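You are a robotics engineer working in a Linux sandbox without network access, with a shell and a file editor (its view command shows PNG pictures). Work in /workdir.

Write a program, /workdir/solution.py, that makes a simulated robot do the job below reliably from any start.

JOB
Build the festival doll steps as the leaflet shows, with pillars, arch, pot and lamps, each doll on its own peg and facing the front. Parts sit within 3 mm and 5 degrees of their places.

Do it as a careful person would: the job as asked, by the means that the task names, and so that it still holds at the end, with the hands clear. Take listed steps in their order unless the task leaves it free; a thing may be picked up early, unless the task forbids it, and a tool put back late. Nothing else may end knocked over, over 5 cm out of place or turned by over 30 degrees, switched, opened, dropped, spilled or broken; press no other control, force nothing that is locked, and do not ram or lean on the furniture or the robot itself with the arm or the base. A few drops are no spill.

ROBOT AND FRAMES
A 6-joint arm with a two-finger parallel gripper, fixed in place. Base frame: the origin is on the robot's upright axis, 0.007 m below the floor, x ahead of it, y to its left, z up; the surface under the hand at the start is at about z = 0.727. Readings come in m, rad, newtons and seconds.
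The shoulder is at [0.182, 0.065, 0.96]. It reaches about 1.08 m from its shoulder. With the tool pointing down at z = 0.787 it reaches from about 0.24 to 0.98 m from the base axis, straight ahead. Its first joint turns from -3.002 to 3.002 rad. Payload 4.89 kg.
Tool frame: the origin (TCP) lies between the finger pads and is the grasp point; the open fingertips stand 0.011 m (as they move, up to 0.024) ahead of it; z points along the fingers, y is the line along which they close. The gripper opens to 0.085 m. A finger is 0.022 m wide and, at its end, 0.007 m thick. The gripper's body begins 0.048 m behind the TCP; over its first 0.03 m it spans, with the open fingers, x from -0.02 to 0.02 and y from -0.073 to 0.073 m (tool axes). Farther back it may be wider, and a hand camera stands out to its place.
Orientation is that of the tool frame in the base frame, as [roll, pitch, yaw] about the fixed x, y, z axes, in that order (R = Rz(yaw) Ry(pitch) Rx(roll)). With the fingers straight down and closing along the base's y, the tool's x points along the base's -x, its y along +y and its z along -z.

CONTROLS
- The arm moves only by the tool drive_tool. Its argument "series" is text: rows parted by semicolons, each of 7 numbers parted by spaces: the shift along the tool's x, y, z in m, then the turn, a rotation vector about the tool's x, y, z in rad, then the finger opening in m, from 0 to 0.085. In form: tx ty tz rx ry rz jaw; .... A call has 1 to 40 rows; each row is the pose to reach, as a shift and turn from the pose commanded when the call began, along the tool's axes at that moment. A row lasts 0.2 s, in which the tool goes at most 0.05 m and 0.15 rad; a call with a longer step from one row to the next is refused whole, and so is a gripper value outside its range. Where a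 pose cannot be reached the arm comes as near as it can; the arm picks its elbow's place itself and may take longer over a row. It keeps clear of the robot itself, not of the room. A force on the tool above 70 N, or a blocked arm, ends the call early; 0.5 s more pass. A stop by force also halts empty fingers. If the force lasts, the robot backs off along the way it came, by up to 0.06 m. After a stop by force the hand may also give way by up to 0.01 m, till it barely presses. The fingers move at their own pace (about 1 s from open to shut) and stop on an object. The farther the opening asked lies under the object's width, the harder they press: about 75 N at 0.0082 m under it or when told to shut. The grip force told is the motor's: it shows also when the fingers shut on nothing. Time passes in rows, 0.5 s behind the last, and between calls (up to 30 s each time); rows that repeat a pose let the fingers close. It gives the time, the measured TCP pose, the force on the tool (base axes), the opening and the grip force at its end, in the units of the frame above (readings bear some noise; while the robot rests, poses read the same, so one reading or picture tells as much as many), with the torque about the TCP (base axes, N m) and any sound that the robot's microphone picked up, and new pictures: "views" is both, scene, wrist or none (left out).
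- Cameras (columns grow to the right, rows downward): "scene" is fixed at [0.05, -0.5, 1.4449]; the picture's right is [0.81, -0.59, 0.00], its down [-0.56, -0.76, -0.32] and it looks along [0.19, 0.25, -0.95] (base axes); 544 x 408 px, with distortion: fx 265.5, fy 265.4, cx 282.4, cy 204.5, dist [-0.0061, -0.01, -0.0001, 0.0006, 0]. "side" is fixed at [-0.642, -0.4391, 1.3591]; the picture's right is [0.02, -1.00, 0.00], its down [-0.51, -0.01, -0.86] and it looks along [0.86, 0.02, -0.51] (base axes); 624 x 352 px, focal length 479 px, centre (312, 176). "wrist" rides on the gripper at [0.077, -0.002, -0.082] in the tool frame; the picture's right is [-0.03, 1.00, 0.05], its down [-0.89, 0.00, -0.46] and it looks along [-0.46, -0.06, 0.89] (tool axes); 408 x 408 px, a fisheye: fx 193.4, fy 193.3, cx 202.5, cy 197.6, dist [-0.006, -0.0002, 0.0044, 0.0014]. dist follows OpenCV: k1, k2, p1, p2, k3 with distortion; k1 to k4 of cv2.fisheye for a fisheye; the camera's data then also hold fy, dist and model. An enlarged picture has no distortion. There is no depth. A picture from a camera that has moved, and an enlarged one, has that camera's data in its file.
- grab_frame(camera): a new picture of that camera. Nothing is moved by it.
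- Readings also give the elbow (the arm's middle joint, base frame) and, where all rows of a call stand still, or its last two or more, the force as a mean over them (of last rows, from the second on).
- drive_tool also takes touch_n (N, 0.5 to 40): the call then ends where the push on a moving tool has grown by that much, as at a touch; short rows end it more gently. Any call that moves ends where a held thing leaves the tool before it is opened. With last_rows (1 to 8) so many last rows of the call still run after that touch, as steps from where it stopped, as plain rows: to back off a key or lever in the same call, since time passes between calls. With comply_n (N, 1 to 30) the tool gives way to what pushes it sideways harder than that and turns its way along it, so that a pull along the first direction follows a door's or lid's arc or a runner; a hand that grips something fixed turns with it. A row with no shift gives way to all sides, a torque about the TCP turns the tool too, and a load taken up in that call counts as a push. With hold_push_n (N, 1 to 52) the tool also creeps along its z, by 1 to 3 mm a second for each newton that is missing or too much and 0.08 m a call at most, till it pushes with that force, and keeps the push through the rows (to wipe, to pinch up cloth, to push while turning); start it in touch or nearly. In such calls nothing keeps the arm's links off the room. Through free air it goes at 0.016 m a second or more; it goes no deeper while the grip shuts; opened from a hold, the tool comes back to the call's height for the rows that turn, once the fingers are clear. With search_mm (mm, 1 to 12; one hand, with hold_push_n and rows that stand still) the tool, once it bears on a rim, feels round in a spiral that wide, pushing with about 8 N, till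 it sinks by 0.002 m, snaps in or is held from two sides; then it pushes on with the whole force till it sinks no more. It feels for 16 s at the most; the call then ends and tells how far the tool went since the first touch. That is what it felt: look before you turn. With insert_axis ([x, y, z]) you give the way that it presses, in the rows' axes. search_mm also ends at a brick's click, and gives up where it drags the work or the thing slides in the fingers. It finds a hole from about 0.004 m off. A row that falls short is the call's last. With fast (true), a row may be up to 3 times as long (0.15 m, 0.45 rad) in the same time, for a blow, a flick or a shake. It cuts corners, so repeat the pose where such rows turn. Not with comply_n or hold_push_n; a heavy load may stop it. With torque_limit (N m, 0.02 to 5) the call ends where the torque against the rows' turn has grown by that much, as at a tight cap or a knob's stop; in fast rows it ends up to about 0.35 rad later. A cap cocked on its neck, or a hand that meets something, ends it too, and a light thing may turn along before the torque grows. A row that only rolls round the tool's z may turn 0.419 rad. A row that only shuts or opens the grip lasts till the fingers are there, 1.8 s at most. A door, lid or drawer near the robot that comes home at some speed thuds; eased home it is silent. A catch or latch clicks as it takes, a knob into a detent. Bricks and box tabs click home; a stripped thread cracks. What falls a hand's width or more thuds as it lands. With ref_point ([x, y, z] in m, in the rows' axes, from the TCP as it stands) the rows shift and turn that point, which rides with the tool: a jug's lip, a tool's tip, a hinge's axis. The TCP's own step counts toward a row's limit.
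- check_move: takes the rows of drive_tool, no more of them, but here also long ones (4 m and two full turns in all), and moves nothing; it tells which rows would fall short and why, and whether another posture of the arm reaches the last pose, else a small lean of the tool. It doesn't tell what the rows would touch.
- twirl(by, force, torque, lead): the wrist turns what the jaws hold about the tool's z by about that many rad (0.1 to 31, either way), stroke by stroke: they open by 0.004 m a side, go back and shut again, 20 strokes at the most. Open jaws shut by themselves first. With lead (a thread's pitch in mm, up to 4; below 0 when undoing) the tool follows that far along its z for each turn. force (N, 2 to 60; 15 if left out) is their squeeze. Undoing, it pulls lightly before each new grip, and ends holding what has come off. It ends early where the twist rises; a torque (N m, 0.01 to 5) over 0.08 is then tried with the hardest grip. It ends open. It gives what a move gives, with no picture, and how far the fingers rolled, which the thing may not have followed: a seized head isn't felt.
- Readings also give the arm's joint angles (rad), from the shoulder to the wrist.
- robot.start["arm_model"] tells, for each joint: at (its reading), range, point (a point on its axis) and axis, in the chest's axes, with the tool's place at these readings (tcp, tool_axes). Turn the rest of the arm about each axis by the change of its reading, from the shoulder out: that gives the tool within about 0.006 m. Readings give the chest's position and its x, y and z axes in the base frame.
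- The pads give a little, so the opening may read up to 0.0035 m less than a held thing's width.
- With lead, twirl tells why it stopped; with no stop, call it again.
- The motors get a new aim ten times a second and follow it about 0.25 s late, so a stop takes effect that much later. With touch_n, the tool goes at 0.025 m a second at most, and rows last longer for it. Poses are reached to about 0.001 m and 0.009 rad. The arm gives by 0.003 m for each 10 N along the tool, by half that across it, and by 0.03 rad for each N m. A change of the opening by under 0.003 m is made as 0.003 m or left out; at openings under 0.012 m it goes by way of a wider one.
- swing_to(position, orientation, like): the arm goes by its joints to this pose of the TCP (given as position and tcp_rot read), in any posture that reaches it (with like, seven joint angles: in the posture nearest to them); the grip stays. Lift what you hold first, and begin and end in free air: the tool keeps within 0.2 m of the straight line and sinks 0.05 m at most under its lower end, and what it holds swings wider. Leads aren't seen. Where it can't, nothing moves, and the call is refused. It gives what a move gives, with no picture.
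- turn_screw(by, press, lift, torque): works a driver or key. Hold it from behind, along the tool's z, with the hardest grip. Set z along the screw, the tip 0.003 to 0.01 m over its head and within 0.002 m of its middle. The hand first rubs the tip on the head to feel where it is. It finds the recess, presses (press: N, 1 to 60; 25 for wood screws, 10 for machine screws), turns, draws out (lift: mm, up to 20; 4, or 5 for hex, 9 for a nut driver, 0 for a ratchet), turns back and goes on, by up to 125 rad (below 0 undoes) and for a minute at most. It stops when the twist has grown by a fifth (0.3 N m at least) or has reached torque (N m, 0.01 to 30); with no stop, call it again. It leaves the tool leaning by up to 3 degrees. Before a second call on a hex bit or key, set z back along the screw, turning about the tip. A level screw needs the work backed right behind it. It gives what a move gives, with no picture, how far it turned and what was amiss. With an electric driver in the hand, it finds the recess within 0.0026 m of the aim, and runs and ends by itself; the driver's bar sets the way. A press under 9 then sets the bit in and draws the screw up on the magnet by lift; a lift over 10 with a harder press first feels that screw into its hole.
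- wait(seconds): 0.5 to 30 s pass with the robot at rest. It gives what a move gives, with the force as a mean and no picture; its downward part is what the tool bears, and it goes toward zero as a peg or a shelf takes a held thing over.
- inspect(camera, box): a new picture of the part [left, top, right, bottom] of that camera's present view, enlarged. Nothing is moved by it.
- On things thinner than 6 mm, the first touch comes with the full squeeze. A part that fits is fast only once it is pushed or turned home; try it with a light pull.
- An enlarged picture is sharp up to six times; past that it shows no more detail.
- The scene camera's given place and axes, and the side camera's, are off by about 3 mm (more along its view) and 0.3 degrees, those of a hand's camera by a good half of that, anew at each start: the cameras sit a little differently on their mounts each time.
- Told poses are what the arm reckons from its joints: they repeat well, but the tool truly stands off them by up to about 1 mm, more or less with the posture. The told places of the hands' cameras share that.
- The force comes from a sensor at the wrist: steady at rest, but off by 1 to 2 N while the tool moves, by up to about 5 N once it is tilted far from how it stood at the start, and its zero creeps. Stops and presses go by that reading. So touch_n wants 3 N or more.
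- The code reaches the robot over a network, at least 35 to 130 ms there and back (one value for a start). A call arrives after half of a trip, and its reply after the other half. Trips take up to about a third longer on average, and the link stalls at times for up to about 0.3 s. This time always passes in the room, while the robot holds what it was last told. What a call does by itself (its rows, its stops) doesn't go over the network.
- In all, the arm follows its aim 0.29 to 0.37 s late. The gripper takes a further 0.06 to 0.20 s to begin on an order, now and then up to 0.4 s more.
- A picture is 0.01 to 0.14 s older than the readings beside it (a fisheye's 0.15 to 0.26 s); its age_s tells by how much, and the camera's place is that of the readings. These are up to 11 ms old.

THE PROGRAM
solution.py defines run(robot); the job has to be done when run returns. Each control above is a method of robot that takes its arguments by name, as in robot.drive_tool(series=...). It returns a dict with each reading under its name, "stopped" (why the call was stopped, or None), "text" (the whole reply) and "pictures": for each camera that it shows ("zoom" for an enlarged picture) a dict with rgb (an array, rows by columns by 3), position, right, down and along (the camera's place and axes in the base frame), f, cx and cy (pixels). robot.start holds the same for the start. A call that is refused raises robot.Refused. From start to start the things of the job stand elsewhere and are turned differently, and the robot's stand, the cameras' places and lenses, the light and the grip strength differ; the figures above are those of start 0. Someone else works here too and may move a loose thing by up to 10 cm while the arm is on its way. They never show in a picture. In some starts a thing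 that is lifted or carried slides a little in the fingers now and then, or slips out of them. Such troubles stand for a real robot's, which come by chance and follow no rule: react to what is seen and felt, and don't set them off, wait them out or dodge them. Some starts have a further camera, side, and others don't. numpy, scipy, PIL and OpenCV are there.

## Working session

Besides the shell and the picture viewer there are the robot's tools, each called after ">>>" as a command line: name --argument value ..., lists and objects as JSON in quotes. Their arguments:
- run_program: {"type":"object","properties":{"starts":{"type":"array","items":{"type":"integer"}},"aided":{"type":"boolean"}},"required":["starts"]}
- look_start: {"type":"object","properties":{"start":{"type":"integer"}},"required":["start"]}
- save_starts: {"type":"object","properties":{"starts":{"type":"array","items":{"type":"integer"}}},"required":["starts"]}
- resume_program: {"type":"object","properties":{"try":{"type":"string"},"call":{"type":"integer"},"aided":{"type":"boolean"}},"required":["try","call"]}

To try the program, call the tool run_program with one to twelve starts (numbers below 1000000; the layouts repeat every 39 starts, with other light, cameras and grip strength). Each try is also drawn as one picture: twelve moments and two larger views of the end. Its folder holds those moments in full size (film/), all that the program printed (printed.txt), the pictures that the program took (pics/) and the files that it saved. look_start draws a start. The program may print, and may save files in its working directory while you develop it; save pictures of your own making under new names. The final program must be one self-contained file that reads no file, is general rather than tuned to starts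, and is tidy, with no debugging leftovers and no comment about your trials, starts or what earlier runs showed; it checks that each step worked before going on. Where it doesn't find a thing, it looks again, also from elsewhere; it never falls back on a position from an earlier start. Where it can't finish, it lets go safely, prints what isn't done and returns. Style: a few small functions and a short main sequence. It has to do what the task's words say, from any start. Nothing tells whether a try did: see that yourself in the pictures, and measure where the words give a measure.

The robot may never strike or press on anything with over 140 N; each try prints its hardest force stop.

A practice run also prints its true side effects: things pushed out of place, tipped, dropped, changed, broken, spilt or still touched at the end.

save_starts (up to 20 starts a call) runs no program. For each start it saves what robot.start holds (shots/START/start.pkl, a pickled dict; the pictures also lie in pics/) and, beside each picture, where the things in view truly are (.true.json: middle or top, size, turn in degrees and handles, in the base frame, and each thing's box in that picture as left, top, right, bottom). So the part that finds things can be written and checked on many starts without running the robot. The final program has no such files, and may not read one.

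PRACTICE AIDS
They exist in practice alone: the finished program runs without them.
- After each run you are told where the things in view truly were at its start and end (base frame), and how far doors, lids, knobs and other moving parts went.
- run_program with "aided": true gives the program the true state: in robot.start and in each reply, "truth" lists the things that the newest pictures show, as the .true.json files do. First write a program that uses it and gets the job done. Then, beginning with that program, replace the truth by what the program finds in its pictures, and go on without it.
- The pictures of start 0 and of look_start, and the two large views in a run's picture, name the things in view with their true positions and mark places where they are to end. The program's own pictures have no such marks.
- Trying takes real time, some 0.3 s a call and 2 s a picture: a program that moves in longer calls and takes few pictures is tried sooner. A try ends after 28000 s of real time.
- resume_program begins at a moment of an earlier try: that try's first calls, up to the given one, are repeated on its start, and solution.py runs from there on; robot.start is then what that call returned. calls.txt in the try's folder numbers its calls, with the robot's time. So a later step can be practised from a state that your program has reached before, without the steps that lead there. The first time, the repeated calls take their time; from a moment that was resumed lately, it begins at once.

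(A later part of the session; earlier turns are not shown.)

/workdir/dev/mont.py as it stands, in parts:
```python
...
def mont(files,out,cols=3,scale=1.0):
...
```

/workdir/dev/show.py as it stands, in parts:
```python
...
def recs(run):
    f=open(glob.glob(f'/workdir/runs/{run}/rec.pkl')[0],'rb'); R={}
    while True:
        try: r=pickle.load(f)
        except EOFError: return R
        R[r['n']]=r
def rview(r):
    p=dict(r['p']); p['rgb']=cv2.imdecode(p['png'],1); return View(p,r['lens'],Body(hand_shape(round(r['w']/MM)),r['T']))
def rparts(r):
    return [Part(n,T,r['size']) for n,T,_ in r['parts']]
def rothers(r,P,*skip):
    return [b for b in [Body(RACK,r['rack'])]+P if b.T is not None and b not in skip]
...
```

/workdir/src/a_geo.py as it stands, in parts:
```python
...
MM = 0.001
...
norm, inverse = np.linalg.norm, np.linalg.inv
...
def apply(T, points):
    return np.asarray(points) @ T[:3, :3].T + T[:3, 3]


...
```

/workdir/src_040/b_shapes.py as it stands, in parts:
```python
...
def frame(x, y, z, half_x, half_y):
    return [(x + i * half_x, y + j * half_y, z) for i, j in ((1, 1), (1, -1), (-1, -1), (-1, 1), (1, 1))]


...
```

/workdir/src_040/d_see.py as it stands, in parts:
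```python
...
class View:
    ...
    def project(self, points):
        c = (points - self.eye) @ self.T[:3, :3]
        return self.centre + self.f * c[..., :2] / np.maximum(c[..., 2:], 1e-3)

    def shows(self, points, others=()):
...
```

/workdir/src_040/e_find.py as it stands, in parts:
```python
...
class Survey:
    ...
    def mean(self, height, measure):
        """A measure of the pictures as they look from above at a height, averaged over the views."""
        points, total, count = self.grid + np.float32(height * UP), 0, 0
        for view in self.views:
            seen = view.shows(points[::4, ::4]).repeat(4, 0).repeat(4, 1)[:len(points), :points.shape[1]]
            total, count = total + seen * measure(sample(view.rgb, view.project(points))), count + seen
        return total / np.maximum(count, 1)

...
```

>>> run_program --starts '[132,234,235,236,237,238,239,240,241,242,243,244]'

```text
start 132: the program ran to its end; ended at 1259 s after 780 calls; force stops 0; side effects: none; picture: runs/050_start132/film.png
truly, at the start (base frame, m): doll steps plinth middle [0.46, -0.295, 0.748], turned -144.0 degrees; white stepped side middle [0.594, -0.189, 0.808], turned 50.0 degrees; white stepped side middle [0.625, -0.152, 0.808], turned 50.0 degrees; red tread middle [0.152, -0.374, 0.752], turned 67.0 degrees; red tread middle [0.232, -0.423, 0.752], turned 53.0 degrees; red tread middle [0.296, -0.488, 0.752], turned 65.0 degrees; gold pillar middle [0.483, -0.075, 0.782], turned -163.0 degrees; gold pillar middle [0.478, -0.038, 0.782], turned -38.0 degrees; green arch middle [0.348, -0.541, 0.757], turned 50.0 degrees; white doll middle [0.65, 0.03, 0.759], turned -161.0 degrees; orange doll middle [0.595, 0.081, 0.762],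 turned 174.0 degrees; purple doll middle [0.683, -0.012, 0.759], turned -76.0 degrees; blue doll middle [0.542, 0.063, 0.764], turned 113.0 degrees; pink doll middle [0.631, -0.084, 0.763], turned -123.0 degrees; yellow doll middle [0.682, -0.127, 0.764], turned 9.0 degrees; red doll middle [0.506, 0.038, 0.768], turned 14.0 degrees
truly, at the end (base frame, m): doll steps plinth middle [0.46, -0.295, 0.748], turned -144.0 degrees; white stepped side middle [0.395, -0.362, 0.814], turned -144.0 degrees; white stepped side middle [0.545, -0.255, 0.814], turned -144.0 degrees; red tread middle [0.441, -0.27, 0.79], turned -145.0 degrees; red tread middle [0.498, -0.349, 0.868], turned -144.0 degrees; red tread middle [0.469, -0.308, 0.829], turned -145.0 degrees; gold pillar middle [0.573, -0.295, 0.916], turned -168.0 degrees; gold pillar middle [0.423, -0.401, 0.916], turned -83.0 degrees; green arch middle [0.498, -0.348, 0.977], turned -145.0 degrees; white doll middle [0.485, -0.239, 0.815], turned -144.0 degrees; orange doll middle [0.441, -0.27, 0.818], turned -144.0 degrees; purple doll middle [0.398, -0.301, 0.815], turned -143.0 degrees; blue doll middle [0.512, -0.277, 0.859], turned -144.0 degrees; pink doll middle [0.469, -0.308, 0.858], turned -145.0 degrees; yellow doll middle [0.425, -0.339, 0.859], turned -145.0 degrees; red doll middle [0.542, -0.317, 0.902], turned -143.0 degrees
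The doll steps are built.
real 1669 s, cpu 134 s, 185 views

start 234: the program ran to its end; ended at 1209 s after 747 calls; force stops 0; side effects: none; picture: runs/050_start234/film.png
truly, at the start (base frame, m): doll steps plinth middle [0.28, -0.407, 0.748], turned -137.0 degrees; white stepped side middle [0.415, -0.337, 0.805], turned 41.0 degrees; white stepped side middle [0.45, -0.307, 0.805], turned 41.0 degrees; red tread middle [-0.026, -0.464, 0.751], turned 34.0 degrees; red tread middle [0.045, -0.508, 0.751], turned 38.0 degrees; red tread middle [0.062, -0.572, 0.751], turned 38.0 degrees; gold pillar middle [0.325, -0.237, 0.781], turned -53.0 degrees; gold pillar middle [0.346, -0.172, 0.781], turned 162.0 degrees; green arch middle [0.15, -0.618, 0.757], turned -160.0 degrees; white doll middle [0.502, -0.132, 0.758], turned 115.0 degrees; orange doll middle [0.529, -0.169, 0.761], turned -24.0 degrees; purple doll middle [0.557, -0.283, 0.758], turned -154.0 degrees; blue doll middle [0.337, -0.134, 0.763], turned 67.0 degrees; pink doll middle [0.389, -0.081, 0.762], turned 27.0 degrees; yellow doll middle [0.526, -0.216, 0.763], turned 94.0 degrees; red doll middle [0.525, -0.329, 0.767], turned -129.0 degrees
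truly, at the end (base frame, m): doll steps plinth middle [0.28, -0.407, 0.748], turned -137.0 degrees; white stepped side middle [0.226, -0.479, 0.811], turned -137.0 degrees; white stepped side middle [0.355, -0.358, 0.811], turned -137.0 degrees; red tread middle [0.259, -0.385, 0.788], turned -137.0 degrees; red tread middle [0.291, -0.419, 0.826], turned 43.0 degrees; red tread middle [0.322, -0.452, 0.863], turned 43.0 degrees; gold pillar middle [0.259, -0.513, 0.909], turned -72.0 degrees; gold pillar middle [0.387, -0.393, 0.909], turned 154.0 degrees; green arch middle [0.323, -0.453, 0.967], turned -137.0 degrees; white doll middle [0.296, -0.35, 0.812], turned -138.0 degrees; orange doll middle [0.259, -0.385, 0.815], turned -136.0 degrees; purple doll middle [0.221, -0.419, 0.812], turned -136.0 degrees; blue doll middle [0.329, -0.384, 0.854], turned -137.0 degrees; pink doll middle [0.291, -0.418, 0.853], turned -137.0 degrees; yellow doll middle [0.253, -0.453, 0.854], turned -137.0 degrees; red doll middle [0.36, -0.418, 0.895], turned -137.0 degrees
The doll steps are built.
real 1584 s, cpu 126 s, 177 views

start 235: the program ran to its end; ended at 1341 s after 814 calls; force stops 0; side effects: none; picture: runs/050_start235/film.png
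truly, at the start (base frame, m): doll steps plinth middle [0.374, -0.338, 0.748], turned 42.0 degrees; white stepped side middle [0.51, -0.246, 0.805], turned 40.0 degrees; white stepped side middle [0.545, -0.216, 0.805], turned 40.0 degrees; red tread middle [0.067, -0.371, 0.751], turned -139.0 degrees; red tread middle [0.136, -0.412, 0.751], turned 36.0 degrees; red tread middle [0.171, -0.487, 0.751], turned 46.0 degrees; gold pillar middle [0.403, -0.129, 0.78], turned -34.0 degrees; gold pillar middle [0.421, -0.07, 0.78], turned -166.0 degrees; green arch middle [0.203, -0.546, 0.757], turned 35.0 degrees; white doll middle [0.656, -0.105, 0.758], turned -176.0 degrees; orange doll middle [0.659, -0.172, 0.761], turned -157.0 degrees; purple doll middle [0.569, -0.175, 0.758], turned 113.0 degrees; blue doll middle [0.614, -0.114, 0.763], turned -126.0 degrees; pink doll middle [0.549, 0.013, 0.762], turned 131.0 degrees; yellow doll middle [0.509, -0.027, 0.763], turned -132.0 degrees; red doll middle [0.595, -0.228, 0.767], turned 176.0 degrees
truly, at the end (base frame, m): doll steps plinth middle [0.374, -0.338, 0.748], turned 42.0 degrees; white stepped side middle [0.428, -0.266, 0.811], turned 42.0 degrees; white stepped side middle [0.298, -0.385, 0.811], turned 42.0 degrees; red tread middle [0.395, -0.36, 0.788], turned -137.0 degrees; red tread middle [0.332, -0.291, 0.862], turned 43.0 degrees; red tread middle [0.363, -0.325, 0.825], turned 43.0 degrees; gold pillar middle [0.267, -0.351, 0.908], turned -72.0 degrees; gold pillar middle [0.397, -0.232, 0.908], turned 166.0 degrees; green arch middle [0.333, -0.291, 0.966], turned 43.0 degrees; white doll middle [0.357, -0.395, 0.812], turned 42.0 degrees; orange doll middle [0.396, -0.36, 0.815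], turned 41.0 degrees; purple doll middle [0.433, -0.325, 0.812], turned 42.0 degrees; blue doll middle [0.325, -0.359, 0.854], turned 42.0 degrees; pink doll middle [0.363, -0.325, 0.853], turned 42.0 degrees; yellow doll middle [0.401, -0.29, 0.854], turned 42.0 degrees; red doll middle [0.295, -0.326, 0.895], turned 42.0 degrees
The doll steps are built.
real 1735 s, cpu 134 s, 185 views

start 236: the program ran to its end; ended at 1213 s after 743 calls; force stops 0; side effects: none; picture: runs/050_start236/film.png
truly, at the start (base frame, m): doll steps plinth middle [0.286, -0.342, 0.739], turned -143.0 degrees; white stepped side middle [0.441, -0.275, 0.799], turned 45.0 degrees; white stepped side middle [0.476, -0.241, 0.799], turned 45.0 degrees; red tread middle [-0.001, -0.432, 0.743], turned 45.0 degrees; red tread middle [0.055, -0.47, 0.743], turned 46.0 degrees; red tread middle [0.113, -0.543, 0.743], turned 54.0 degrees; gold pillar middle [0.324, -0.139, 0.773], turned -121.0 degrees; gold pillar middle [0.35, -0.095, 0.773], turned 72.0 degrees; green arch middle [0.199, -0.589, 0.748], turned -140.0 degrees; white doll middle [0.41, -0.031, 0.75], turned -128.0 degrees; orange doll middle [0.448, 0.028, 0.753], turned -175.0 degrees; purple doll middle [0.47, -0.178, 0.75], turned 127.0 degrees; blue doll middle [0.581, -0.106, 0.755], turned -172.0 degrees; pink doll middle [0.573, -0.225, 0.754], turned 73.0 degrees; yellow doll middle [0.41, -0.126, 0.755], turned -64.0 degrees; red doll middle [0.543, -0.248, 0.759], turned -164.0 degrees
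truly, at the end (base frame, m): doll steps plinth middle [0.286, -0.342, 0.739], turned -143.0 degrees; white stepped side middle [0.223, -0.41, 0.805], turned -143.0 degrees; white stepped side middle [0.37, -0.3, 0.805], turned -143.0 degrees; red tread middle [0.267, -0.316, 0.781], turned -143.0 degrees; red tread middle [0.296, -0.354, 0.82], turned 37.0 degrees; red tread middle [0.325, -0.393, 0.859], turned 37.0 degrees; gold pillar middle [0.398, -0.339, 0.907], turned -119.0 degrees; gold pillar middle [0.251, -0.449, 0.907], turned 34.0 degrees; green arch middle [0.326, -0.393, 0.967], turned -143.0 degrees; white doll middle [0.31, -0.284, 0.806], turned -142.0 degrees; orange doll middle [0.266, -0.316, 0.809], turned -143.0 degrees; purple doll middle [0.225, -0.348, 0.806], turned -143.0 degrees; blue doll middle [0.338, -0.322, 0.85], turned -143.0 degrees; pink doll middle [0.296, -0.355, 0.849], turned -142.0 degrees; yellow doll middle [0.253, -0.386, 0.85], turned -143.0 degrees; red doll middle [0.368, -0.361, 0.892], turned -143.0 degrees
The doll steps are built.
real 1580 s, cpu 126 s, 178 views

start 237: the program ran to its end; ended at 1196 s after 815 calls; force stops 0; side effects: none; picture: runs/050_start237/film.png
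truly, at the start (base frame, m): doll steps plinth middle [0.37, -0.258, 0.739], turned -126.0 degrees; white stepped side middle [0.501, -0.158, 0.8], turned 48.0 degrees; white stepped side middle [0.535, -0.121, 0.8], turned 48.0 degrees; red tread middle [0.07, -0.344, 0.743], turned 51.0 degrees; red tread middle [0.094, -0.416, 0.743], turned 53.0 degrees; red tread middle [0.175, -0.462, 0.743], turned 60.0 degrees; gold pillar middle [0.367, -0.061, 0.774], turned -69.0 degrees; gold pillar middle [0.392, -0.004, 0.774], turned 61.0 degrees; green arch middle [0.248, -0.512, 0.749], turned 69.0 degrees; white doll middle [0.539, -0.069, 0.75], turned 136.0 degrees; orange doll middle [0.491, 0.119, 0.753], turned 35.0 degrees; purple doll middle [0.667, -0.058, 0.75], turned -73.0 degrees; blue doll middle [0.428, 0.037, 0.755], turned -96.0 degrees; pink doll middle [0.614, 0.042, 0.754], turned 95.0 degrees; yellow doll middle [0.625, -0.105, 0.755], turned 110.0 degrees; red doll middle [0.567, -0.015, 0.759], turned 159.0 degrees
truly, at the end (base frame, m): doll steps plinth middle [0.37, -0.258, 0.739], turned -126.0 degrees; white stepped side middle [0.439, -0.192, 0.806], turned -126.0 degrees; white stepped side middle [0.328, -0.346, 0.806], turned -126.0 degrees; red tread middle [0.384, -0.269, 0.822], turned -126.0 degrees; red tread middle [0.424, -0.297, 0.862], turned 54.0 degrees; red tread middle [0.343, -0.24, 0.782], turned 54.0 degrees; gold pillar middle [0.368, -0.375, 0.912], turned -103.0 degrees; gold pillar middle [0.48, -0.221, 0.912], turned 37.0 degrees; green arch middle [0.424, -0.298, 0.974], turned 54.0 degrees; white doll middle [0.376, -0.195, 0.808], turned -126.0 degrees; orange doll middle [0.344, -0.24, 0.811], turned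 -125.0 degrees; purple doll middle [0.311, -0.285, 0.808], turned -126.0 degrees; blue doll middle [0.417, -0.225, 0.853], turned -125.0 degrees; pink doll middle [0.384, -0.269, 0.852], turned -125.0 degrees; yellow doll middle [0.352, -0.313, 0.853], turned -126.0 degrees; red doll middle [0.455, -0.253, 0.897], turned -126.0 degrees
Trying again: the white is not where it was
The doll steps are built.
real 1571 s, cpu 136 s, 189 views

start 238: the program ran to its end; ended at 1321 s after 794 calls; force stops 0; side effects: none; picture: runs/050_start238/film.png
truly, at the start (base frame, m): doll steps plinth middle [0.478, 0.021, 0.751], turned -109.0 degrees; white stepped side middle [0.531, 0.169, 0.811], turned 86.0 degrees; white stepped side middle [0.535, 0.217, 0.811], turned 86.0 degrees; red tread middle [0.307, -0.23, 0.754], turned 86.0 degrees; red tread middle [0.379, -0.248, 0.754], turned 86.0 degrees; red tread middle [0.445, -0.248, 0.754], turned -92.0 degrees; gold pillar middle [0.375, 0.199, 0.785], turned -19.0 degrees; gold pillar middle [0.344, 0.218, 0.785], turned -64.0 degrees; green arch middle [0.536, -0.249, 0.76], turned 71.0 degrees; white doll middle [0.576, 0.326, 0.762], turned 118.0 degrees; orange doll middle [0.338, 0.324, 0.765], turned 29.0 degrees; purple doll middle [0.432, 0.367, 0.762], turned 75.0 degrees; blue doll middle [0.354, 0.387, 0.767], turned -33.0 degrees; pink doll middle [0.523, 0.274, 0.766], turned 51.0 degrees; yellow doll middle [0.579, 0.262, 0.767], turned 176.0 degrees; red doll middle [0.486, 0.338, 0.771], turned -68.0 degrees
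truly, at the end (base frame, m): doll steps plinth middle [0.478, 0.021, 0.751], turned -109.0 degrees; white stepped side middle [0.524, 0.103, 0.817], turned -109.0 degrees; white stepped side middle [0.464, -0.071, 0.817], turned -109.0 degrees; red tread middle [0.449, 0.032, 0.793], turned -109.0 degrees; red tread middle [0.495, 0.016, 0.832], turned -109.0 degrees; red tread middle [0.54, 0.0, 0.871], turned 71.0 degrees; gold pillar middle [0.571, 0.087, 0.919], turned -34.0 degrees; gold pillar middle [0.51, -0.087, 0.919], turned -109.0 degrees; green arch middle [0.54, -0.001, 0.979], turned -109.0 degrees; white doll middle [0.467, 0.083, 0.818], turned -107.0 degrees; orange doll middle [0.449, 0.032, 0.821], turned -107.0 degrees; purple doll middle [0.432, -0.019, 0.818], turned -109.0 degrees; blue doll middle [0.512, 0.067, 0.862], turned -109.0 degrees; pink doll middle [0.496, 0.016, 0.861], turned -108.0 degrees; yellow doll middle [0.477, -0.034, 0.862], turned -109.0 degrees; red doll middle [0.558, 0.05, 0.904], turned -109.0 degrees
The doll steps are built.
real 1701 s, cpu 134 s, 186 views

start 239: the program ran to its end; ended at 1195 s after 755 calls; force stops 0; side effects: none; picture: runs/050_start239/film.png
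truly, at the start (base frame, m): doll steps plinth middle [0.408, -0.429, 0.738], turned -133.0 degrees; white stepped side middle [0.54, -0.329, 0.798], turned 50.0 degrees; white stepped side middle [0.571, -0.292, 0.798], turned 50.0 degrees; red tread middle [0.061, -0.549, 0.741], turned 71.0 degrees; red tread middle [0.173, -0.556, 0.742], turned 50.0 degrees; red tread middle [0.228, -0.624, 0.742], turned 50.0 degrees; gold pillar middle [0.419, -0.242, 0.773], turned -122.0 degrees; gold pillar middle [0.42, -0.182, 0.773], turned 13.0 degrees; green arch middle [0.285, -0.661, 0.748], turned -127.0 degrees; white doll middle [0.475, -0.06, 0.749], turned -158.0 degrees; orange doll middle [0.528, -0.127, 0.752], turned 22.0 degrees; purple doll middle [0.564, -0.103, 0.749], turned 170.0 degrees; blue doll middle [0.516, -0.024, 0.755], turned 55.0 degrees; pink doll middle [0.637, -0.294, 0.753], turned -111.0 degrees; yellow doll middle [0.652, -0.157, 0.755], turned -59.0 degrees; red doll middle [0.503, -0.172, 0.758], turned 116.0 degrees
truly, at the end (base frame, m): doll steps plinth middle [0.408, -0.43, 0.738], turned -133.0 degrees; white stepped side middle [0.356, -0.508, 0.804], turned -133.0 degrees; white stepped side middle [0.484, -0.375, 0.804], turned -134.0 degrees; red tread middle [0.455, -0.474, 0.859], turned 46.0 degrees; red tread middle [0.42, -0.442, 0.82], turned 46.0 degrees; red tread middle [0.385, -0.408, 0.781], turned 47.0 degrees; gold pillar middle [0.519, -0.409, 0.907], turned -126.0 degrees; gold pillar middle [0.392, -0.542, 0.907], turned -10.0 degrees; green arch middle [0.455, -0.476, 0.967], turned -134.0 degrees; white doll middle [0.422, -0.37, 0.806], turned -134.0 degrees; orange doll middle [0.385, -0.409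, 0.809], turned -134.0 degrees; purple doll middle [0.348, -0.447, 0.806], turned -135.0 degrees; blue doll middle [0.457, -0.404, 0.85], turned -134.0 degrees; pink doll middle [0.421, -0.442, 0.848], turned -133.0 degrees; yellow doll middle [0.383, -0.481, 0.85], turned -134.0 degrees; red doll middle [0.492, -0.435, 0.892], turned -134.0 degrees
The doll steps are built.
real 1553 s, cpu 126 s, 178 views

start 240: the program ran to its end; ended at 1205 s after 741 calls; force stops 0; side effects: none; picture: runs/050_start240/film.png
truly, at the start (base frame, m): doll steps plinth middle [0.354, -0.387, 0.739], turned -137.0 degrees; white stepped side middle [0.508, -0.299, 0.799], turned 39.0 degrees; white stepped side middle [0.545, -0.268, 0.799], turned 39.0 degrees; red tread middle [0.048, -0.392, 0.742], turned 47.0 degrees; red tread middle [0.102, -0.456, 0.742], turned 55.0 degrees; red tread middle [0.143, -0.546, 0.742], turned 47.0 degrees; gold pillar middle [0.38, -0.175, 0.773], turned 40.0 degrees; gold pillar middle [0.434, -0.116, 0.773], turned -119.0 degrees; green arch middle [0.184, -0.618, 0.748], turned 57.0 degrees; white doll middle [0.653, -0.141, 0.75], turned -24.0 degrees; orange doll middle [0.489, -0.06, 0.753], turned -25.0 degrees; purple doll middle [0.65, -0.232, 0.75], turned -85.0 degrees; blue doll middle [0.517, -0.133, 0.755], turned -32.0 degrees; pink doll middle [0.525, 0.001, 0.754], turned -59.0 degrees; yellow doll middle [0.617, -0.168, 0.755], turned -49.0 degrees; red doll middle [0.475, -0.125, 0.759], turned -157.0 degrees
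truly, at the end (base frame, m): doll steps plinth middle [0.354, -0.387, 0.738], turned -137.0 degrees; white stepped side middle [0.297, -0.462, 0.804], turned -137.0 degrees; white stepped side middle [0.433, -0.337, 0.804], turned -137.0 degrees; red tread middle [0.332, -0.364, 0.781], turned 43.0 degrees; red tread middle [0.365, -0.399, 0.82], turned 43.0 degrees; red tread middle [0.398, -0.435, 0.859], turned 43.0 degrees; gold pillar middle [0.466, -0.372, 0.907], turned 33.0 degrees; gold pillar middle [0.331, -0.498, 0.907], turned -155.0 degrees; green arch middle [0.398, -0.435, 0.967], turned 43.0 degrees; white doll middle [0.371, -0.328, 0.806], turned -136.0 degrees; orange doll middle [0.333, -0.364, 0.809], turned -137.0 degrees; purple doll middle [0.293, -0.401, 0.806], turned -137.0 degrees; blue doll middle [0.404, -0.363, 0.85], turned -137.0 degrees; pink doll middle [0.365, -0.399, 0.848], turned -137.0 degrees; yellow doll middle [0.326, -0.436, 0.85], turned -138.0 degrees; red doll middle [0.437, -0.399, 0.892], turned -138.0 degrees
The doll steps are built.
real 1552 s, cpu 126 s, 177 views

start 241: the program ran to its end; ended at 824 s after 523 calls; force stops 0; side effects: golu arch was dropped, not set down; picture: runs/050_start241/film.png
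truly, at the start (base frame, m): doll steps plinth middle [0.42, -0.211, 0.747], turned -124.0 degrees; white stepped side middle [0.544, -0.136, 0.804], turned 52.0 degrees; white stepped side middle [0.573, -0.099, 0.804], turned 52.0 degrees; red tread middle [0.152, -0.34, 0.75], turned 46.0 degrees; red tread middle [0.214, -0.377, 0.75], turned 46.0 degrees; red tread middle [0.267, -0.437, 0.75], turned 34.0 degrees; gold pillar middle [0.439, -0.037, 0.779], turned 6.0 degrees; gold pillar middle [0.437, 0.005, 0.779], turned 24.0 degrees; green arch middle [0.327, -0.482, 0.756], turned 52.0 degrees; white doll middle [0.5, 0.136, 0.757], turned 54.0 degrees; orange doll middle [0.47, 0.092, 0.76], turned 77.0 degrees; purple doll middle [0.456, 0.052, 0.757], turned 176.0 degrees; blue doll middle [0.633, 0.049, 0.762], turned 32.0 degrees; pink doll middle [0.673, -0.032, 0.761], turned 135.0 degrees; yellow doll middle [0.511, 0.019, 0.762], turned 36.0 degrees; red doll middle [0.647, -0.074, 0.766], turned 172.0 degrees
truly, at the end (base frame, m): doll steps plinth middle [0.42, -0.211, 0.747], turned -124.0 degrees; white stepped side middle [0.384, -0.293, 0.81], turned -124.0 degrees; white stepped side middle [0.484, -0.148, 0.81], turned -124.0 degrees; red tread middle [0.395, -0.194, 0.787], turned -125.0 degrees; red tread middle [0.472, -0.247, 0.861], turned 55.0 degrees; red tread middle [0.434, -0.22, 0.824], turned 56.0 degrees; gold pillar middle [0.422, -0.319, 0.907], turned -22.0 degrees; gold pillar middle [0.522, -0.174, 0.907], turned 28.0 degrees; green arch middle [0.344, -0.497, 0.742], turned 42.0 degrees; white doll middle [0.5, 0.136, 0.757], turned 54.0 degrees; orange doll middle [0.47, 0.092, 0.76], turned 77.0 degrees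; purple doll middle [0.456, 0.052, 0.757], turned 176.0 degrees; blue doll middle [0.633, 0.049, 0.762], turned 32.0 degrees; pink doll middle [0.673, -0.032, 0.761], turned 135.0 degrees; yellow doll middle [0.511, 0.019, 0.762], turned 36.0 degrees; red doll middle [0.501, -0.205, 0.894], turned -125.0 degrees
Trying again: the part slipped out of the fingers
Trying again: there is no room to take the arch
Trying again: there is no room to take the arch
Not finished: there is no room to take the arch. Not in place: arch, lamp, lamp, blue, yellow, pink, orange, white, purple
real 1139 s, cpu 103 s, 125 views

start 242: the program ran to its end; ended at 1182 s after 755 calls; force stops 0; side effects: none; picture: runs/050_start242/film.png
truly, at the start (base frame, m): doll steps plinth middle [0.415, -0.379, 0.736], turned -148.0 degrees; white stepped side middle [0.56, -0.301, 0.795], turned 50.0 degrees; white stepped side middle [0.591, -0.265, 0.795], turned 50.0 degrees; red tread middle [0.141, -0.494, 0.74], turned -130.0 degrees; red tread middle [0.198, -0.531, 0.74], turned 49.0 degrees; red tread middle [0.247, -0.581, 0.74], turned 50.0 degrees; gold pillar middle [0.454, -0.208, 0.77], turned -64.0 degrees; gold pillar middle [0.44, -0.163, 0.77], turned 73.0 degrees; green arch middle [0.297, -0.652, 0.745], turned 71.0 degrees; white doll middle [0.525, -0.009, 0.747], turned -21.0 degrees; orange doll middle [0.516, -0.075, 0.75], turned 20.0 degrees; purple doll middle [0.594, -0.054, 0.747], turned -118.0 degrees; blue doll middle [0.567, -0.134, 0.752], turned -69.0 degrees; pink doll middle [0.613, -0.224, 0.751], turned 126.0 degrees; yellow doll middle [0.526, -0.167, 0.752], turned -90.0 degrees; red doll middle [0.48, -0.11, 0.756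], turned 27.0 degrees
truly, at the end (base frame, m): doll steps plinth middle [0.415, -0.379, 0.736], turned -148.0 degrees; white stepped side middle [0.347, -0.441, 0.8], turned -148.0 degrees; white stepped side middle [0.5, -0.345, 0.8], turned -148.0 degrees; red tread middle [0.398, -0.352, 0.778], turned -148.0 degrees; red tread middle [0.448, -0.433, 0.854], turned 32.0 degrees; red tread middle [0.423, -0.393, 0.816], turned 32.0 degrees; gold pillar middle [0.372, -0.482, 0.901], turned -82.0 degrees; gold pillar middle [0.526, -0.386, 0.901], turned 65.0 degrees; green arch middle [0.449, -0.435, 0.96], turned 32.0 degrees; white doll middle [0.443, -0.325, 0.802], turned -148.0 degrees; orange doll middle [0.398, -0.353, 0.805], turned -149.0 degrees; purple doll middle [0.354, -0.38, 0.802], turned -148.0 degrees; blue doll middle [0.467, -0.365, 0.845], turned -148.0 degrees; pink doll middle [0.423, -0.393, 0.844], turned -148.0 degrees; yellow doll middle [0.379, -0.42, 0.845], turned -148.0 degrees; red doll middle [0.492, -0.406, 0.887], turned -148.0 degrees
The doll steps are built.
real 1549 s, cpu 130 s, 178 views

start 243: the program ran to its end; ended at 1184 s after 763 calls; force stops 0; side effects: none; picture: runs/050_start243/film.png
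truly, at the start (base frame, m): doll steps plinth middle [0.435, -0.338, 0.733], turned -135.0 degrees; white stepped side middle [0.58, -0.268, 0.791], turned 43.0 degrees; white stepped side middle [0.614, -0.236, 0.791], turned 43.0 degrees; red tread middle [0.118, -0.451, 0.736], turned 46.0 degrees; red tread middle [0.217, -0.455, 0.736], turned 49.0 degrees; red tread middle [0.241, -0.533, 0.736], turned 39.0 degrees; gold pillar middle [0.477, -0.172, 0.766], turned 35.0 degrees; gold pillar middle [0.487, -0.116, 0.766], turned -126.0 degrees; green arch middle [0.322, -0.572, 0.742], turned 61.0 degrees; white doll middle [0.6, 0.02, 0.744], turned 152.0 degrees; orange doll middle [0.53, -0.021, 0.746], turned 121.0 degrees; purple doll middle [0.723, -0.178, 0.744], turned 88.0 degrees; blue doll middle [0.606, -0.174, 0.748], turned 72.0 degrees; pink doll middle [0.681, -0.213, 0.747], turned -157.0 degrees; yellow doll middle [0.593, -0.063, 0.748], turned -117.0 degrees; red doll middle [0.682, -0.147, 0.752], turned 163.0 degrees
truly, at the end (base frame, m): doll steps plinth middle [0.435, -0.338, 0.733], turned -135.0 degrees; white stepped side middle [0.383, -0.413, 0.797], turned -135.0 degrees; white stepped side middle [0.51, -0.287, 0.797], turned -135.0 degrees; red tread middle [0.48, -0.383, 0.849], turned 45.0 degrees; red tread middle [0.414, -0.316, 0.774], turned 45.0 degrees; red tread middle [0.446, -0.35, 0.812], turned 45.0 degrees; gold pillar middle [0.416, -0.446, 0.896], turned 8.0 degrees; gold pillar middle [0.543, -0.32, 0.896], turned -144.0 degrees; green arch middle [0.48, -0.383, 0.955], turned 45.0 degrees; white doll middle [0.451, -0.28, 0.798], turned -135.0 degrees; orange doll middle [0.414, -0.316, 0.801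], turned -135.0 degrees; purple doll middle [0.377, -0.353, 0.798], turned -134.0 degrees; blue doll middle [0.483, -0.313, 0.841], turned -135.0 degrees; pink doll middle [0.446, -0.35, 0.84], turned -136.0 degrees; yellow doll middle [0.41, -0.386, 0.841], turned -135.0 degrees; red doll middle [0.516, -0.346, 0.882], turned -136.0 degrees
The doll steps are built.
real 1570 s, cpu 131 s, 183 views

start 244: the program ran to its end; ended at 1179 s after 758 calls; force stops 0; side effects: none; picture: runs/050_start244/film.png
truly, at the start (base frame, m): doll steps plinth middle [0.32, -0.326, 0.75], turned -151.0 degrees; white stepped side middle [0.462, -0.256, 0.808], turned 47.0 degrees; white stepped side middle [0.494, -0.221, 0.808], turned 47.0 degrees; red tread middle [0.038, -0.43, 0.753], turned 47.0 degrees; red tread middle [0.092, -0.48, 0.753], turned -129.0 degrees; red tread middle [0.131, -0.53, 0.753], turned 49.0 degrees; gold pillar middle [0.359, -0.148, 0.783], turned -36.0 degrees; gold pillar middle [0.367, -0.079, 0.783], turned -77.0 degrees; green arch middle [0.21, -0.589, 0.759], turned 47.0 degrees; white doll middle [0.5, -0.024, 0.76], turned 25.0 degrees; orange doll middle [0.436, 0.017, 0.763], turned 114.0 degrees; purple doll middle [0.465, -0.067, 0.76], turned -72.0 degrees; blue doll middle [0.529, -0.116, 0.765], turned 77.0 degrees; pink doll middle [0.48, -0.165, 0.764], turned 167.0 degrees; yellow doll middle [0.567, -0.071, 0.765], turned -128.0 degrees; red doll middle [0.387, -0.048, 0.769], turned -142.0 degrees
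truly, at the end (base frame, m): doll steps plinth middle [0.32, -0.326, 0.75], turned -151.0 degrees; white stepped side middle [0.249, -0.384, 0.814], turned -151.0 degrees; white stepped side middle [0.406, -0.297, 0.814], turned -151.0 degrees; red tread middle [0.305, -0.299, 0.791], turned 29.0 degrees; red tread middle [0.328, -0.341, 0.829], turned -151.0 degrees; red tread middle [0.351, -0.382, 0.867], turned 29.0 degrees; gold pillar middle [0.429, -0.338, 0.913], turned -44.0 degrees; gold pillar middle [0.272, -0.426, 0.913], turned -116.0 degrees; green arch middle [0.35, -0.383, 0.972], turned 29.0 degrees; white doll middle [0.35, -0.274, 0.815], turned -151.0 degrees; orange doll middle [0.304, -0.299, 0.818], turned -151.0 degrees; purple doll middle [0.26, -0.324, 0.815], turned -151.0 degrees; blue doll middle [0.372, -0.315, 0.858], turned -151.0 degrees; pink doll middle [0.327, -0.341, 0.857], turned -150.0 degrees; yellow doll middle [0.282, -0.367, 0.858], turned -150.0 degrees; red doll middle [0.395, -0.356, 0.899], turned -151.0 degrees
The doll steps are built.
real 1574 s, cpu 128 s, 178 views
```

```bash
cd /workdir && grep -n "arch" runs/050_start241/log.txt | cut -c1-150 | head -20; grep -n "def arch" -A14 src/c_kit.py; grep -n "def tread" -A8 src/c_kit.py; grep -h -A3 "TROUBLE the part slipped\|TROUBLE .* not to be seen in" runs/03[0-9]*/log.txt runs/04[1-9]*/log.txt runs/05*/log.txt | grep SEARCH | cut -c1-90
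```

```text
143:395/653   fit examine arch [91] q0.91 [-0.4 -0.5 -1.2][-0.1 0.2 -0.0]
144:398/657   fit examine arch [91, 92] q0.93 [0.4 0.3 1.2][-0.2 -0.4 0.1]
145:400/657 PICK arch bring yaw -180 lean -0 [0 -0 39] room 14.7
146:403/661   fit pick arch [93] q0.80 [0.1 -0.1 0.0][0.0 -0.0 -0.0]
150:428/699 SEARCH [94] arch[0.344 -0.498 0.742] tilt 94 m1.64
166:452/739   fit examine arch [106] q0.83 [0.3 -1.7 1.2][0.7 -0.8 -1.0]
167:455/742   fit examine arch [106, 107] q0.83 [-0.8 -0.2 0.2][-0.2 0.5 0.6]
168:455/742 TROUBLE there is no room to take the arch turn_aside<bring<put<build<run
184:483/776   fit examine arch [115] q0.83 [1.1 0.3 -0.0][0.1 -0.6 -0.7]
185:486/779   fit examine arch [115, 116] q0.79 [-0.9 1.6 -1.4][0.3 1.1 1.4]
186:486/779 TROUBLE there is no room to take the arch turn_aside<bring<put<build<run
202:514/813   fit examine arch [124] q0.83 [0.8 -1.5 1.3][-0.3 -0.9 -1.2]
203:517/816   fit examine arch [124, 125] q0.83 [-0.7 0.5 -0.4][-0.0 0.6 0.7]
204:517/816 TROUBLE there is no room to take the arch turn_aside<bring<put<build<run
154/254 SEARCH [38] tread[0.097 -0.482 0.745] tilt 0 m1.85
975/1605 SEARCH [219] purple[0.485 -0.115 0.753] tilt 1 m2.23
516/870 SEARCH [123] red[0.149 -0.473 0.731] tilt 96 m1.72
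185/304 SEARCH [45] tread[0.229 -0.438 0.784] tilt 18 m1.54
501/804 SEARCH [116] arch?
475/748 SEARCH [109] blue[0.601 -0.292 0.764] tilt 0 m2.36
185/316 SEARCH [45] tread[0.260 -0.482 0.765] tilt 16 m1.59
676/1129 SEARCH [159] orange[0.556 -0.032 0.757] tilt 1 m2.67
158/265 SEARCH [38] tread[0.048 -0.392 0.743] tilt 1 m1.71
267/457 SEARCH [63] tread[0.129 -0.526 0.753] tilt 2 m1.73
1244/2276 SEARCH [295] white[0.569 -0.093 0.749] tilt 103 m3.18
1303/2406 SEARCH [310] white[0.576 -0.082 0.748] tilt 103 m3.39
1563/2991 SEARCH [368] purple[0.113 -0.370 0.748] tilt 103 m1.89
869/1542 SEARCH [195] yellow[0.247 -0.467 0.748] tilt 96 m1.57
189/326 SEARCH [45] tread[0.246 -0.580 0.740] tilt 2 m1.71
418/675 SEARCH [94] arch[0.519 -0.226 0.749] tilt 0 m1.71
688/1118 SEARCH [156] orange[0.332 0.280 0.755] tilt 1 m2.69
680/1122 SEARCH [155] lamp[0.673 -0.149 0.760] tilt 1 m2.65
758/1164 SEARCH [167] lamp[0.401 -0.026 0.744] tilt 2 m2.87
275/370 SEARCH [54] tread[0.231 -0.250 0.746] tilt 0 m1.66
428/699 SEARCH [94] arch[0.344 -0.498 0.742] tilt 94 m1.64
```

```bash
cd /workdir && sed -n 1,57p src/c_kit.py | grep -v "^$" | cut -c1-125 | head -40; python3 -m dev.show 050_start241 91r 93r 106r 107
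```

```text
# ---------------------------------------------------------------- the kit and the hand (x is a part's front)
PLINTH_TOP, SLOT_DEPTH, SLOT_X, SPAN, LAMP_X, LAMP_Y = 18, 12, -17.5, 95, 82, 60
STEPS = ((50, 42), (0, 82), (-50, 122))
TREAD_TOP, DOLL_PITCH, PILLAR_TOP = 10, 55, 88
class Doll(Shape):
    def __init__(self, dress, band, radius, neck, hat=None, height=None):
        self.head = neck + 8.5
        rows = [(0, radius, ""), (1.5, radius, dress), (4.5, radius, band), (11, radius, dress),
                (0.625 * neck, 10, dress), (neck - 5, 11, dress), (neck, 4.8, dress)]
        for angle in np.arange(-45, 31 if hat else 91, 15):
            r = 9.4 if angle < -30 else 9.7
            rows.append((self.head + r * np.sin(angle * DEG), r * np.cos(angle * DEG), "head"))
        if hat:
            rows += [(self.head + 8, 9, "head"), (height, 2, hat), (height + 0.01, 0, hat)]
        super().__init__(lathes=[Lathe(rows)], colour=dress)
def make_kit():
    stairs = [(-75, 0), (75, 0)] + [(x + dx, z) for x, z in STEPS for dx in (25, -25)]
    crest = [(80 * np.cos(a), 12 + 34 * np.sin(a)) for a in np.linspace(0, np.pi, 15)]
    trim = faces([(-108, 2.5), (108, 2.5), (108, 7.5), (-108, 7.5), (-108, 2.5)], 24)
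    return {
        "plinth": Shape(bar(107.5, 120, PLINTH_TOP) + [frame(SLOT_X, y, PLINTH_TOP, 75.5, 5.5) for y in (-SPAN, SPAN)],
                        [block(-107.5, 107.5, -120, 120, 0, PLINTH_TOP)],
                        [peg(LAMP_X, y, PLINTH_TOP, 8, 3.3) for y in (-LAMP_Y, LAMP_Y)], "wood"),
        "side": Shape(plate(stairs, 5), [block(-75, x + 25, -5, 5, 0, z) for x, z in STEPS],
                      [peg(x, 0, z, height, 3) for (x, z), height in zip(STEPS, (9, 9, 28))], "ivory"),
        "tread": Shape(bar(110, 24, TREAD_TOP) + trim + [ring(x, 0, TREAD_TOP, 3.8) for x in (-SPAN, SPAN)],
                       [block(-110, 110, -24, 24, 0, TREAD_TOP)],
                       [peg(k * DOLL_PITCH, 0, TREAD_TOP, 8, 3.3) for k in (-1, 0, 1)], "scarlet"),
        "arch": Shape(bar(108, 9, 12) + faces(crest, 6) + [ring(x, 0, 12, 3.8) for x in (-SPAN, SPAN)],
                      [block(-108, 108, -9, 9, 0, 12)] + [block(-x, x, -6, 6, 0, z) for x, z in crest[1:7]],
                      colour="green"),
        "pillar": turned_part("gold", (0, 11), (12.3, 11), (20, 8), (40.8, 8), (45.7, 10), (50.6, 8), (76, 8),
                              (82, 11), (PILLAR_TOP, 11), (PILLAR_TOP + 0.01, 3), (95, 3), (97, 1.8), (97.01, 0)),
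        "lamp": turned_part("brass", (0, 12), (9, 12), (13, 6), (24, 6), (29, 12), (32, 12), (32.01, 2.5),
                            (37.4, 3.9), (46, 0)),
        "pot": Shape(lathes=[Lathe([
            (0, 10.7, ""), (11.2, 16, "mirror"), (21.1, 16, "mirror"), (29.4, 7.8, "silver"), (34.5, 11.6, "mirror"),
            (34.6, 7.6, "silver"), (43, 16.5, "leaf"), (43.1, 9.8, "leaf"), (46.3, 9.4, "bud"), (54, 6.9, "bud"),
            (61, 0, "bud")])], colour="leaf"),
        "red": Doll("red", "gold", 13, 39, "gold", 67.5),
```

View /workdir/v/a.png

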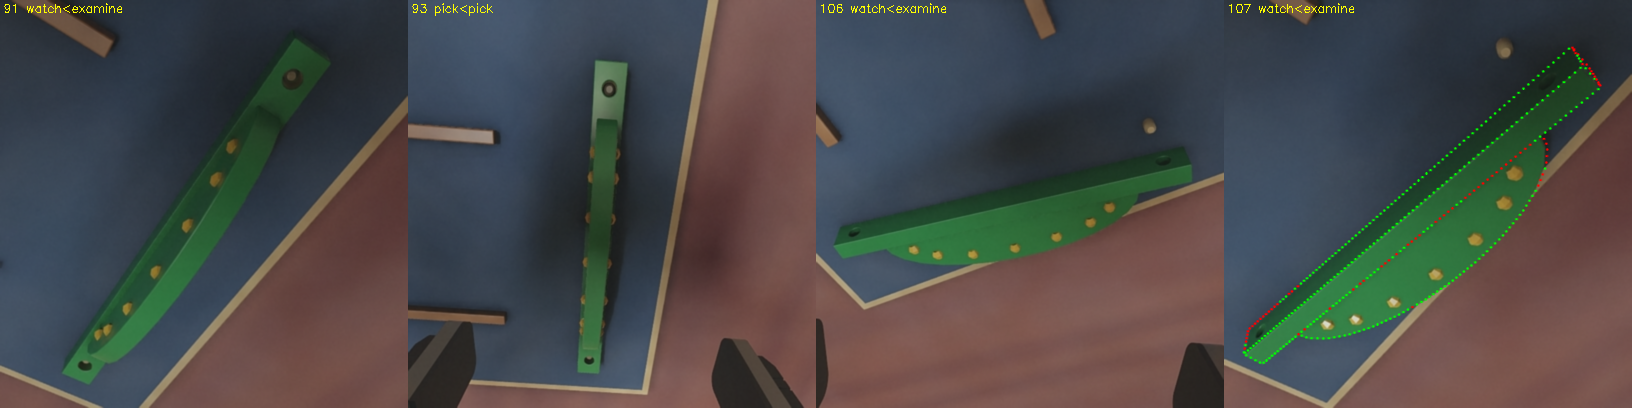

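```bash
cd /workdir && cat dev/show.py | head -40; sed -n '/^class View/,/^def /p' src/d_see.py | head -50; sed -n '/^def bar/,/^def ring/p;/^def frame/,/^$/p' src/b_shapes.py | head -24
```

```text
from dev.lib import *
def recs(run):
    f=open(glob.glob(f'/workdir/runs/{run}/rec.pkl')[0],'rb'); R={}
    while True:
        try: r=pickle.load(f)
        except EOFError: return R
        R[r['n']]=r
def rview(r):
    p=dict(r['p']); p['rgb']=cv2.imdecode(p['png'],1); return View(p,r['lens'],Body(hand_shape(round(r['w']/MM)),r['T']))
def rparts(r):
    return [Part(n,T,r['size']) for n,T,_ in r['parts']]
def rothers(r,P,*skip):
    return [b for b in [Body(RACK,r['rack'])]+P if b.T is not None and b not in skip]
if __name__=='__main__':
    R=recs(sys.argv[1]); ims=[]
    for a in sys.argv[2:]:
        n=int(a.rstrip('rn')); r=R[n]; v=rview(r); st=R.get(n+1,r) if a.endswith('n') else r
        im=draw(v,[] if a.endswith('r') else rothers(st,rparts(st)),1)
        cv2.putText(im,'%d %s'%(n,r['by']),(3,12),0,.4,(0,255,255)); ims.append(im)
    mont(ims,'/workdir/v/a.png',min(4,len(ims)))
class View:
    """An enlarged (pinhole) picture; lens holds the corrections to the camera's told place, axes and focus."""

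    def __init__(self, picture, lens=None, hand=None):
        self.rgb = cv2.GaussianBlur(picture["rgb"].astype(np.float32), (0, 0), 0.7)
        self.told = np.eye(4)
        axes = np.stack([picture[k] for k in ("right", "down", "along")], 1)
        self.told[:3, :3], self.told[:3, 3] = Rotation.from_matrix(axes).as_matrix(), picture["position"]
        self.told_f, self.centre, self.hand = picture["f"], np.array([picture["cx"], picture["cy"]]) - 0.5, hand
        self.correct(np.zeros(7) if lens is None else lens)

    def correct(self, lens):
        self.T = self.told @ moved(np.eye(4), lens[:3], lens[3:6])
        self.f, self.eye = self.told_f * (1 + lens[6]), self.T[:3, 3]

    def project(self, points):
        c = (points - self.eye) @ self.T[:3, :3]
        return self.centre + self.f * c[..., :2] / np.maximum(c[..., 2:], 1e-3)

    def shows(self, points, others=()):
        uv = self.project(points)
        seen = ((uv > 3) & (uv < np.array(self.rgb.shape[1::-1]) - 4)).all(-1)
        for body in [*others, self.hand]:
            if body is not None and seen.any():
                seen[seen] = ~body.hides(points[seen], self.eye)
        return seen


def sample(image, uv):
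def frame(x, y, z, half_x, half_y):
    return [(x + i * half_x, y + j * half_y, z) for i, j in ((1, 1), (1, -1), (-1, -1), (-1, 1), (1, 1))]

def bar(half_x, half_y, height):
    return plate([(-half_x, 0), (half_x, 0), (half_x, height), (-half_x, height)], half_y)


def peg(x, y, z, height, r):
    profile = (0, r), (height - 2, r), (height, r - 1.2), (height + 0.01, 0)
    return Lathe([(*row, "wood") for row in profile], (x, y, z))


def turned_part(colour, *profile):
    return Shape(lathes=[Lathe([(*row, colour) for row in profile])], colour=colour)
```

```bash
cd /workdir && cat > dev/t61.py <<'E'
from dev.show import *
ims=[]
for run in sys.argv[1:]:
    R=recs(run); best=[]
    for n,r in R.items():
        if r['rack'] is None or n<32: continue
        v=rview(r); P=apply(r['rack'],np.array(frame(0,0,12,90,48))*r['size'])
        if v.shows(P,rothers(r,rparts(r))[1:]).all(): d=v.eye-r['rack'][:3,3]; best.append((v.f/norm(d)*(d[2]/norm(d))**2,n))
    if not best: continue
    n=max(best)[1]; r=R[n]; v=rview(r)
    g=np.stack(np.meshgrid(np.arange(-100,100,.3),np.arange(-60,60,.3),[12.]),-1)[:,:,0]
    uv=v.project(apply(r['rack'],g*r['size'])).astype(np.float32)
    im=cv2.remap(cv2.imdecode(r['p']['png'],1),uv[...,0],uv[...,1],cv2.INTER_CUBIC)
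    pr=im[:,200:460].mean((1,2)); gr=np.gradient(ndimage.gaussian_filter1d(pr,2)); k=[i for i in range(1,399) if abs(gr[i])>1.5 and abs(gr[i])>=abs(gr[i-1:i+2]).max()]
    print(run,n,'size %.3f'%(r['size']/MM),'eye',(apply(inverse(r['rack']),v.eye)/MM).round(),[round(-60+i*.3,1) for i in k])
    ims.append(im[...,::-1].copy())
mont(ims[:2],'/workdir/v/a.png',2)
E
./py dev/t61.py 050_start241 050_start237 049_start268 049_start223
```

```text
050_start241 109 size 0.926 eye [ -19. -160.  370.] [-26.7, -19.2, 19.2, 24.6, 30.6, 33.0, 42.9]
050_start237 71 size 0.997 eye [-32. -86. 334.] [-42.9, -30.6, -19.2, 19.5, 30.9, 43.2]
049_start268 139 size 0.957 eye [-19. -84. 334.] [-43.2, -30.6, -19.5, 19.5, 30.3, 42.9]
049_start223 167 size 0.947 eye [-30.  97. 366.] [-42.9, -40.5, -33.3, -30.9, -28.5, -23.4, -19.5, -17.1, 16.8, 19.2, 21.6, 26.4, 30.6, 33.0, 40.2, 42.6, 45.0, 49.5]
```

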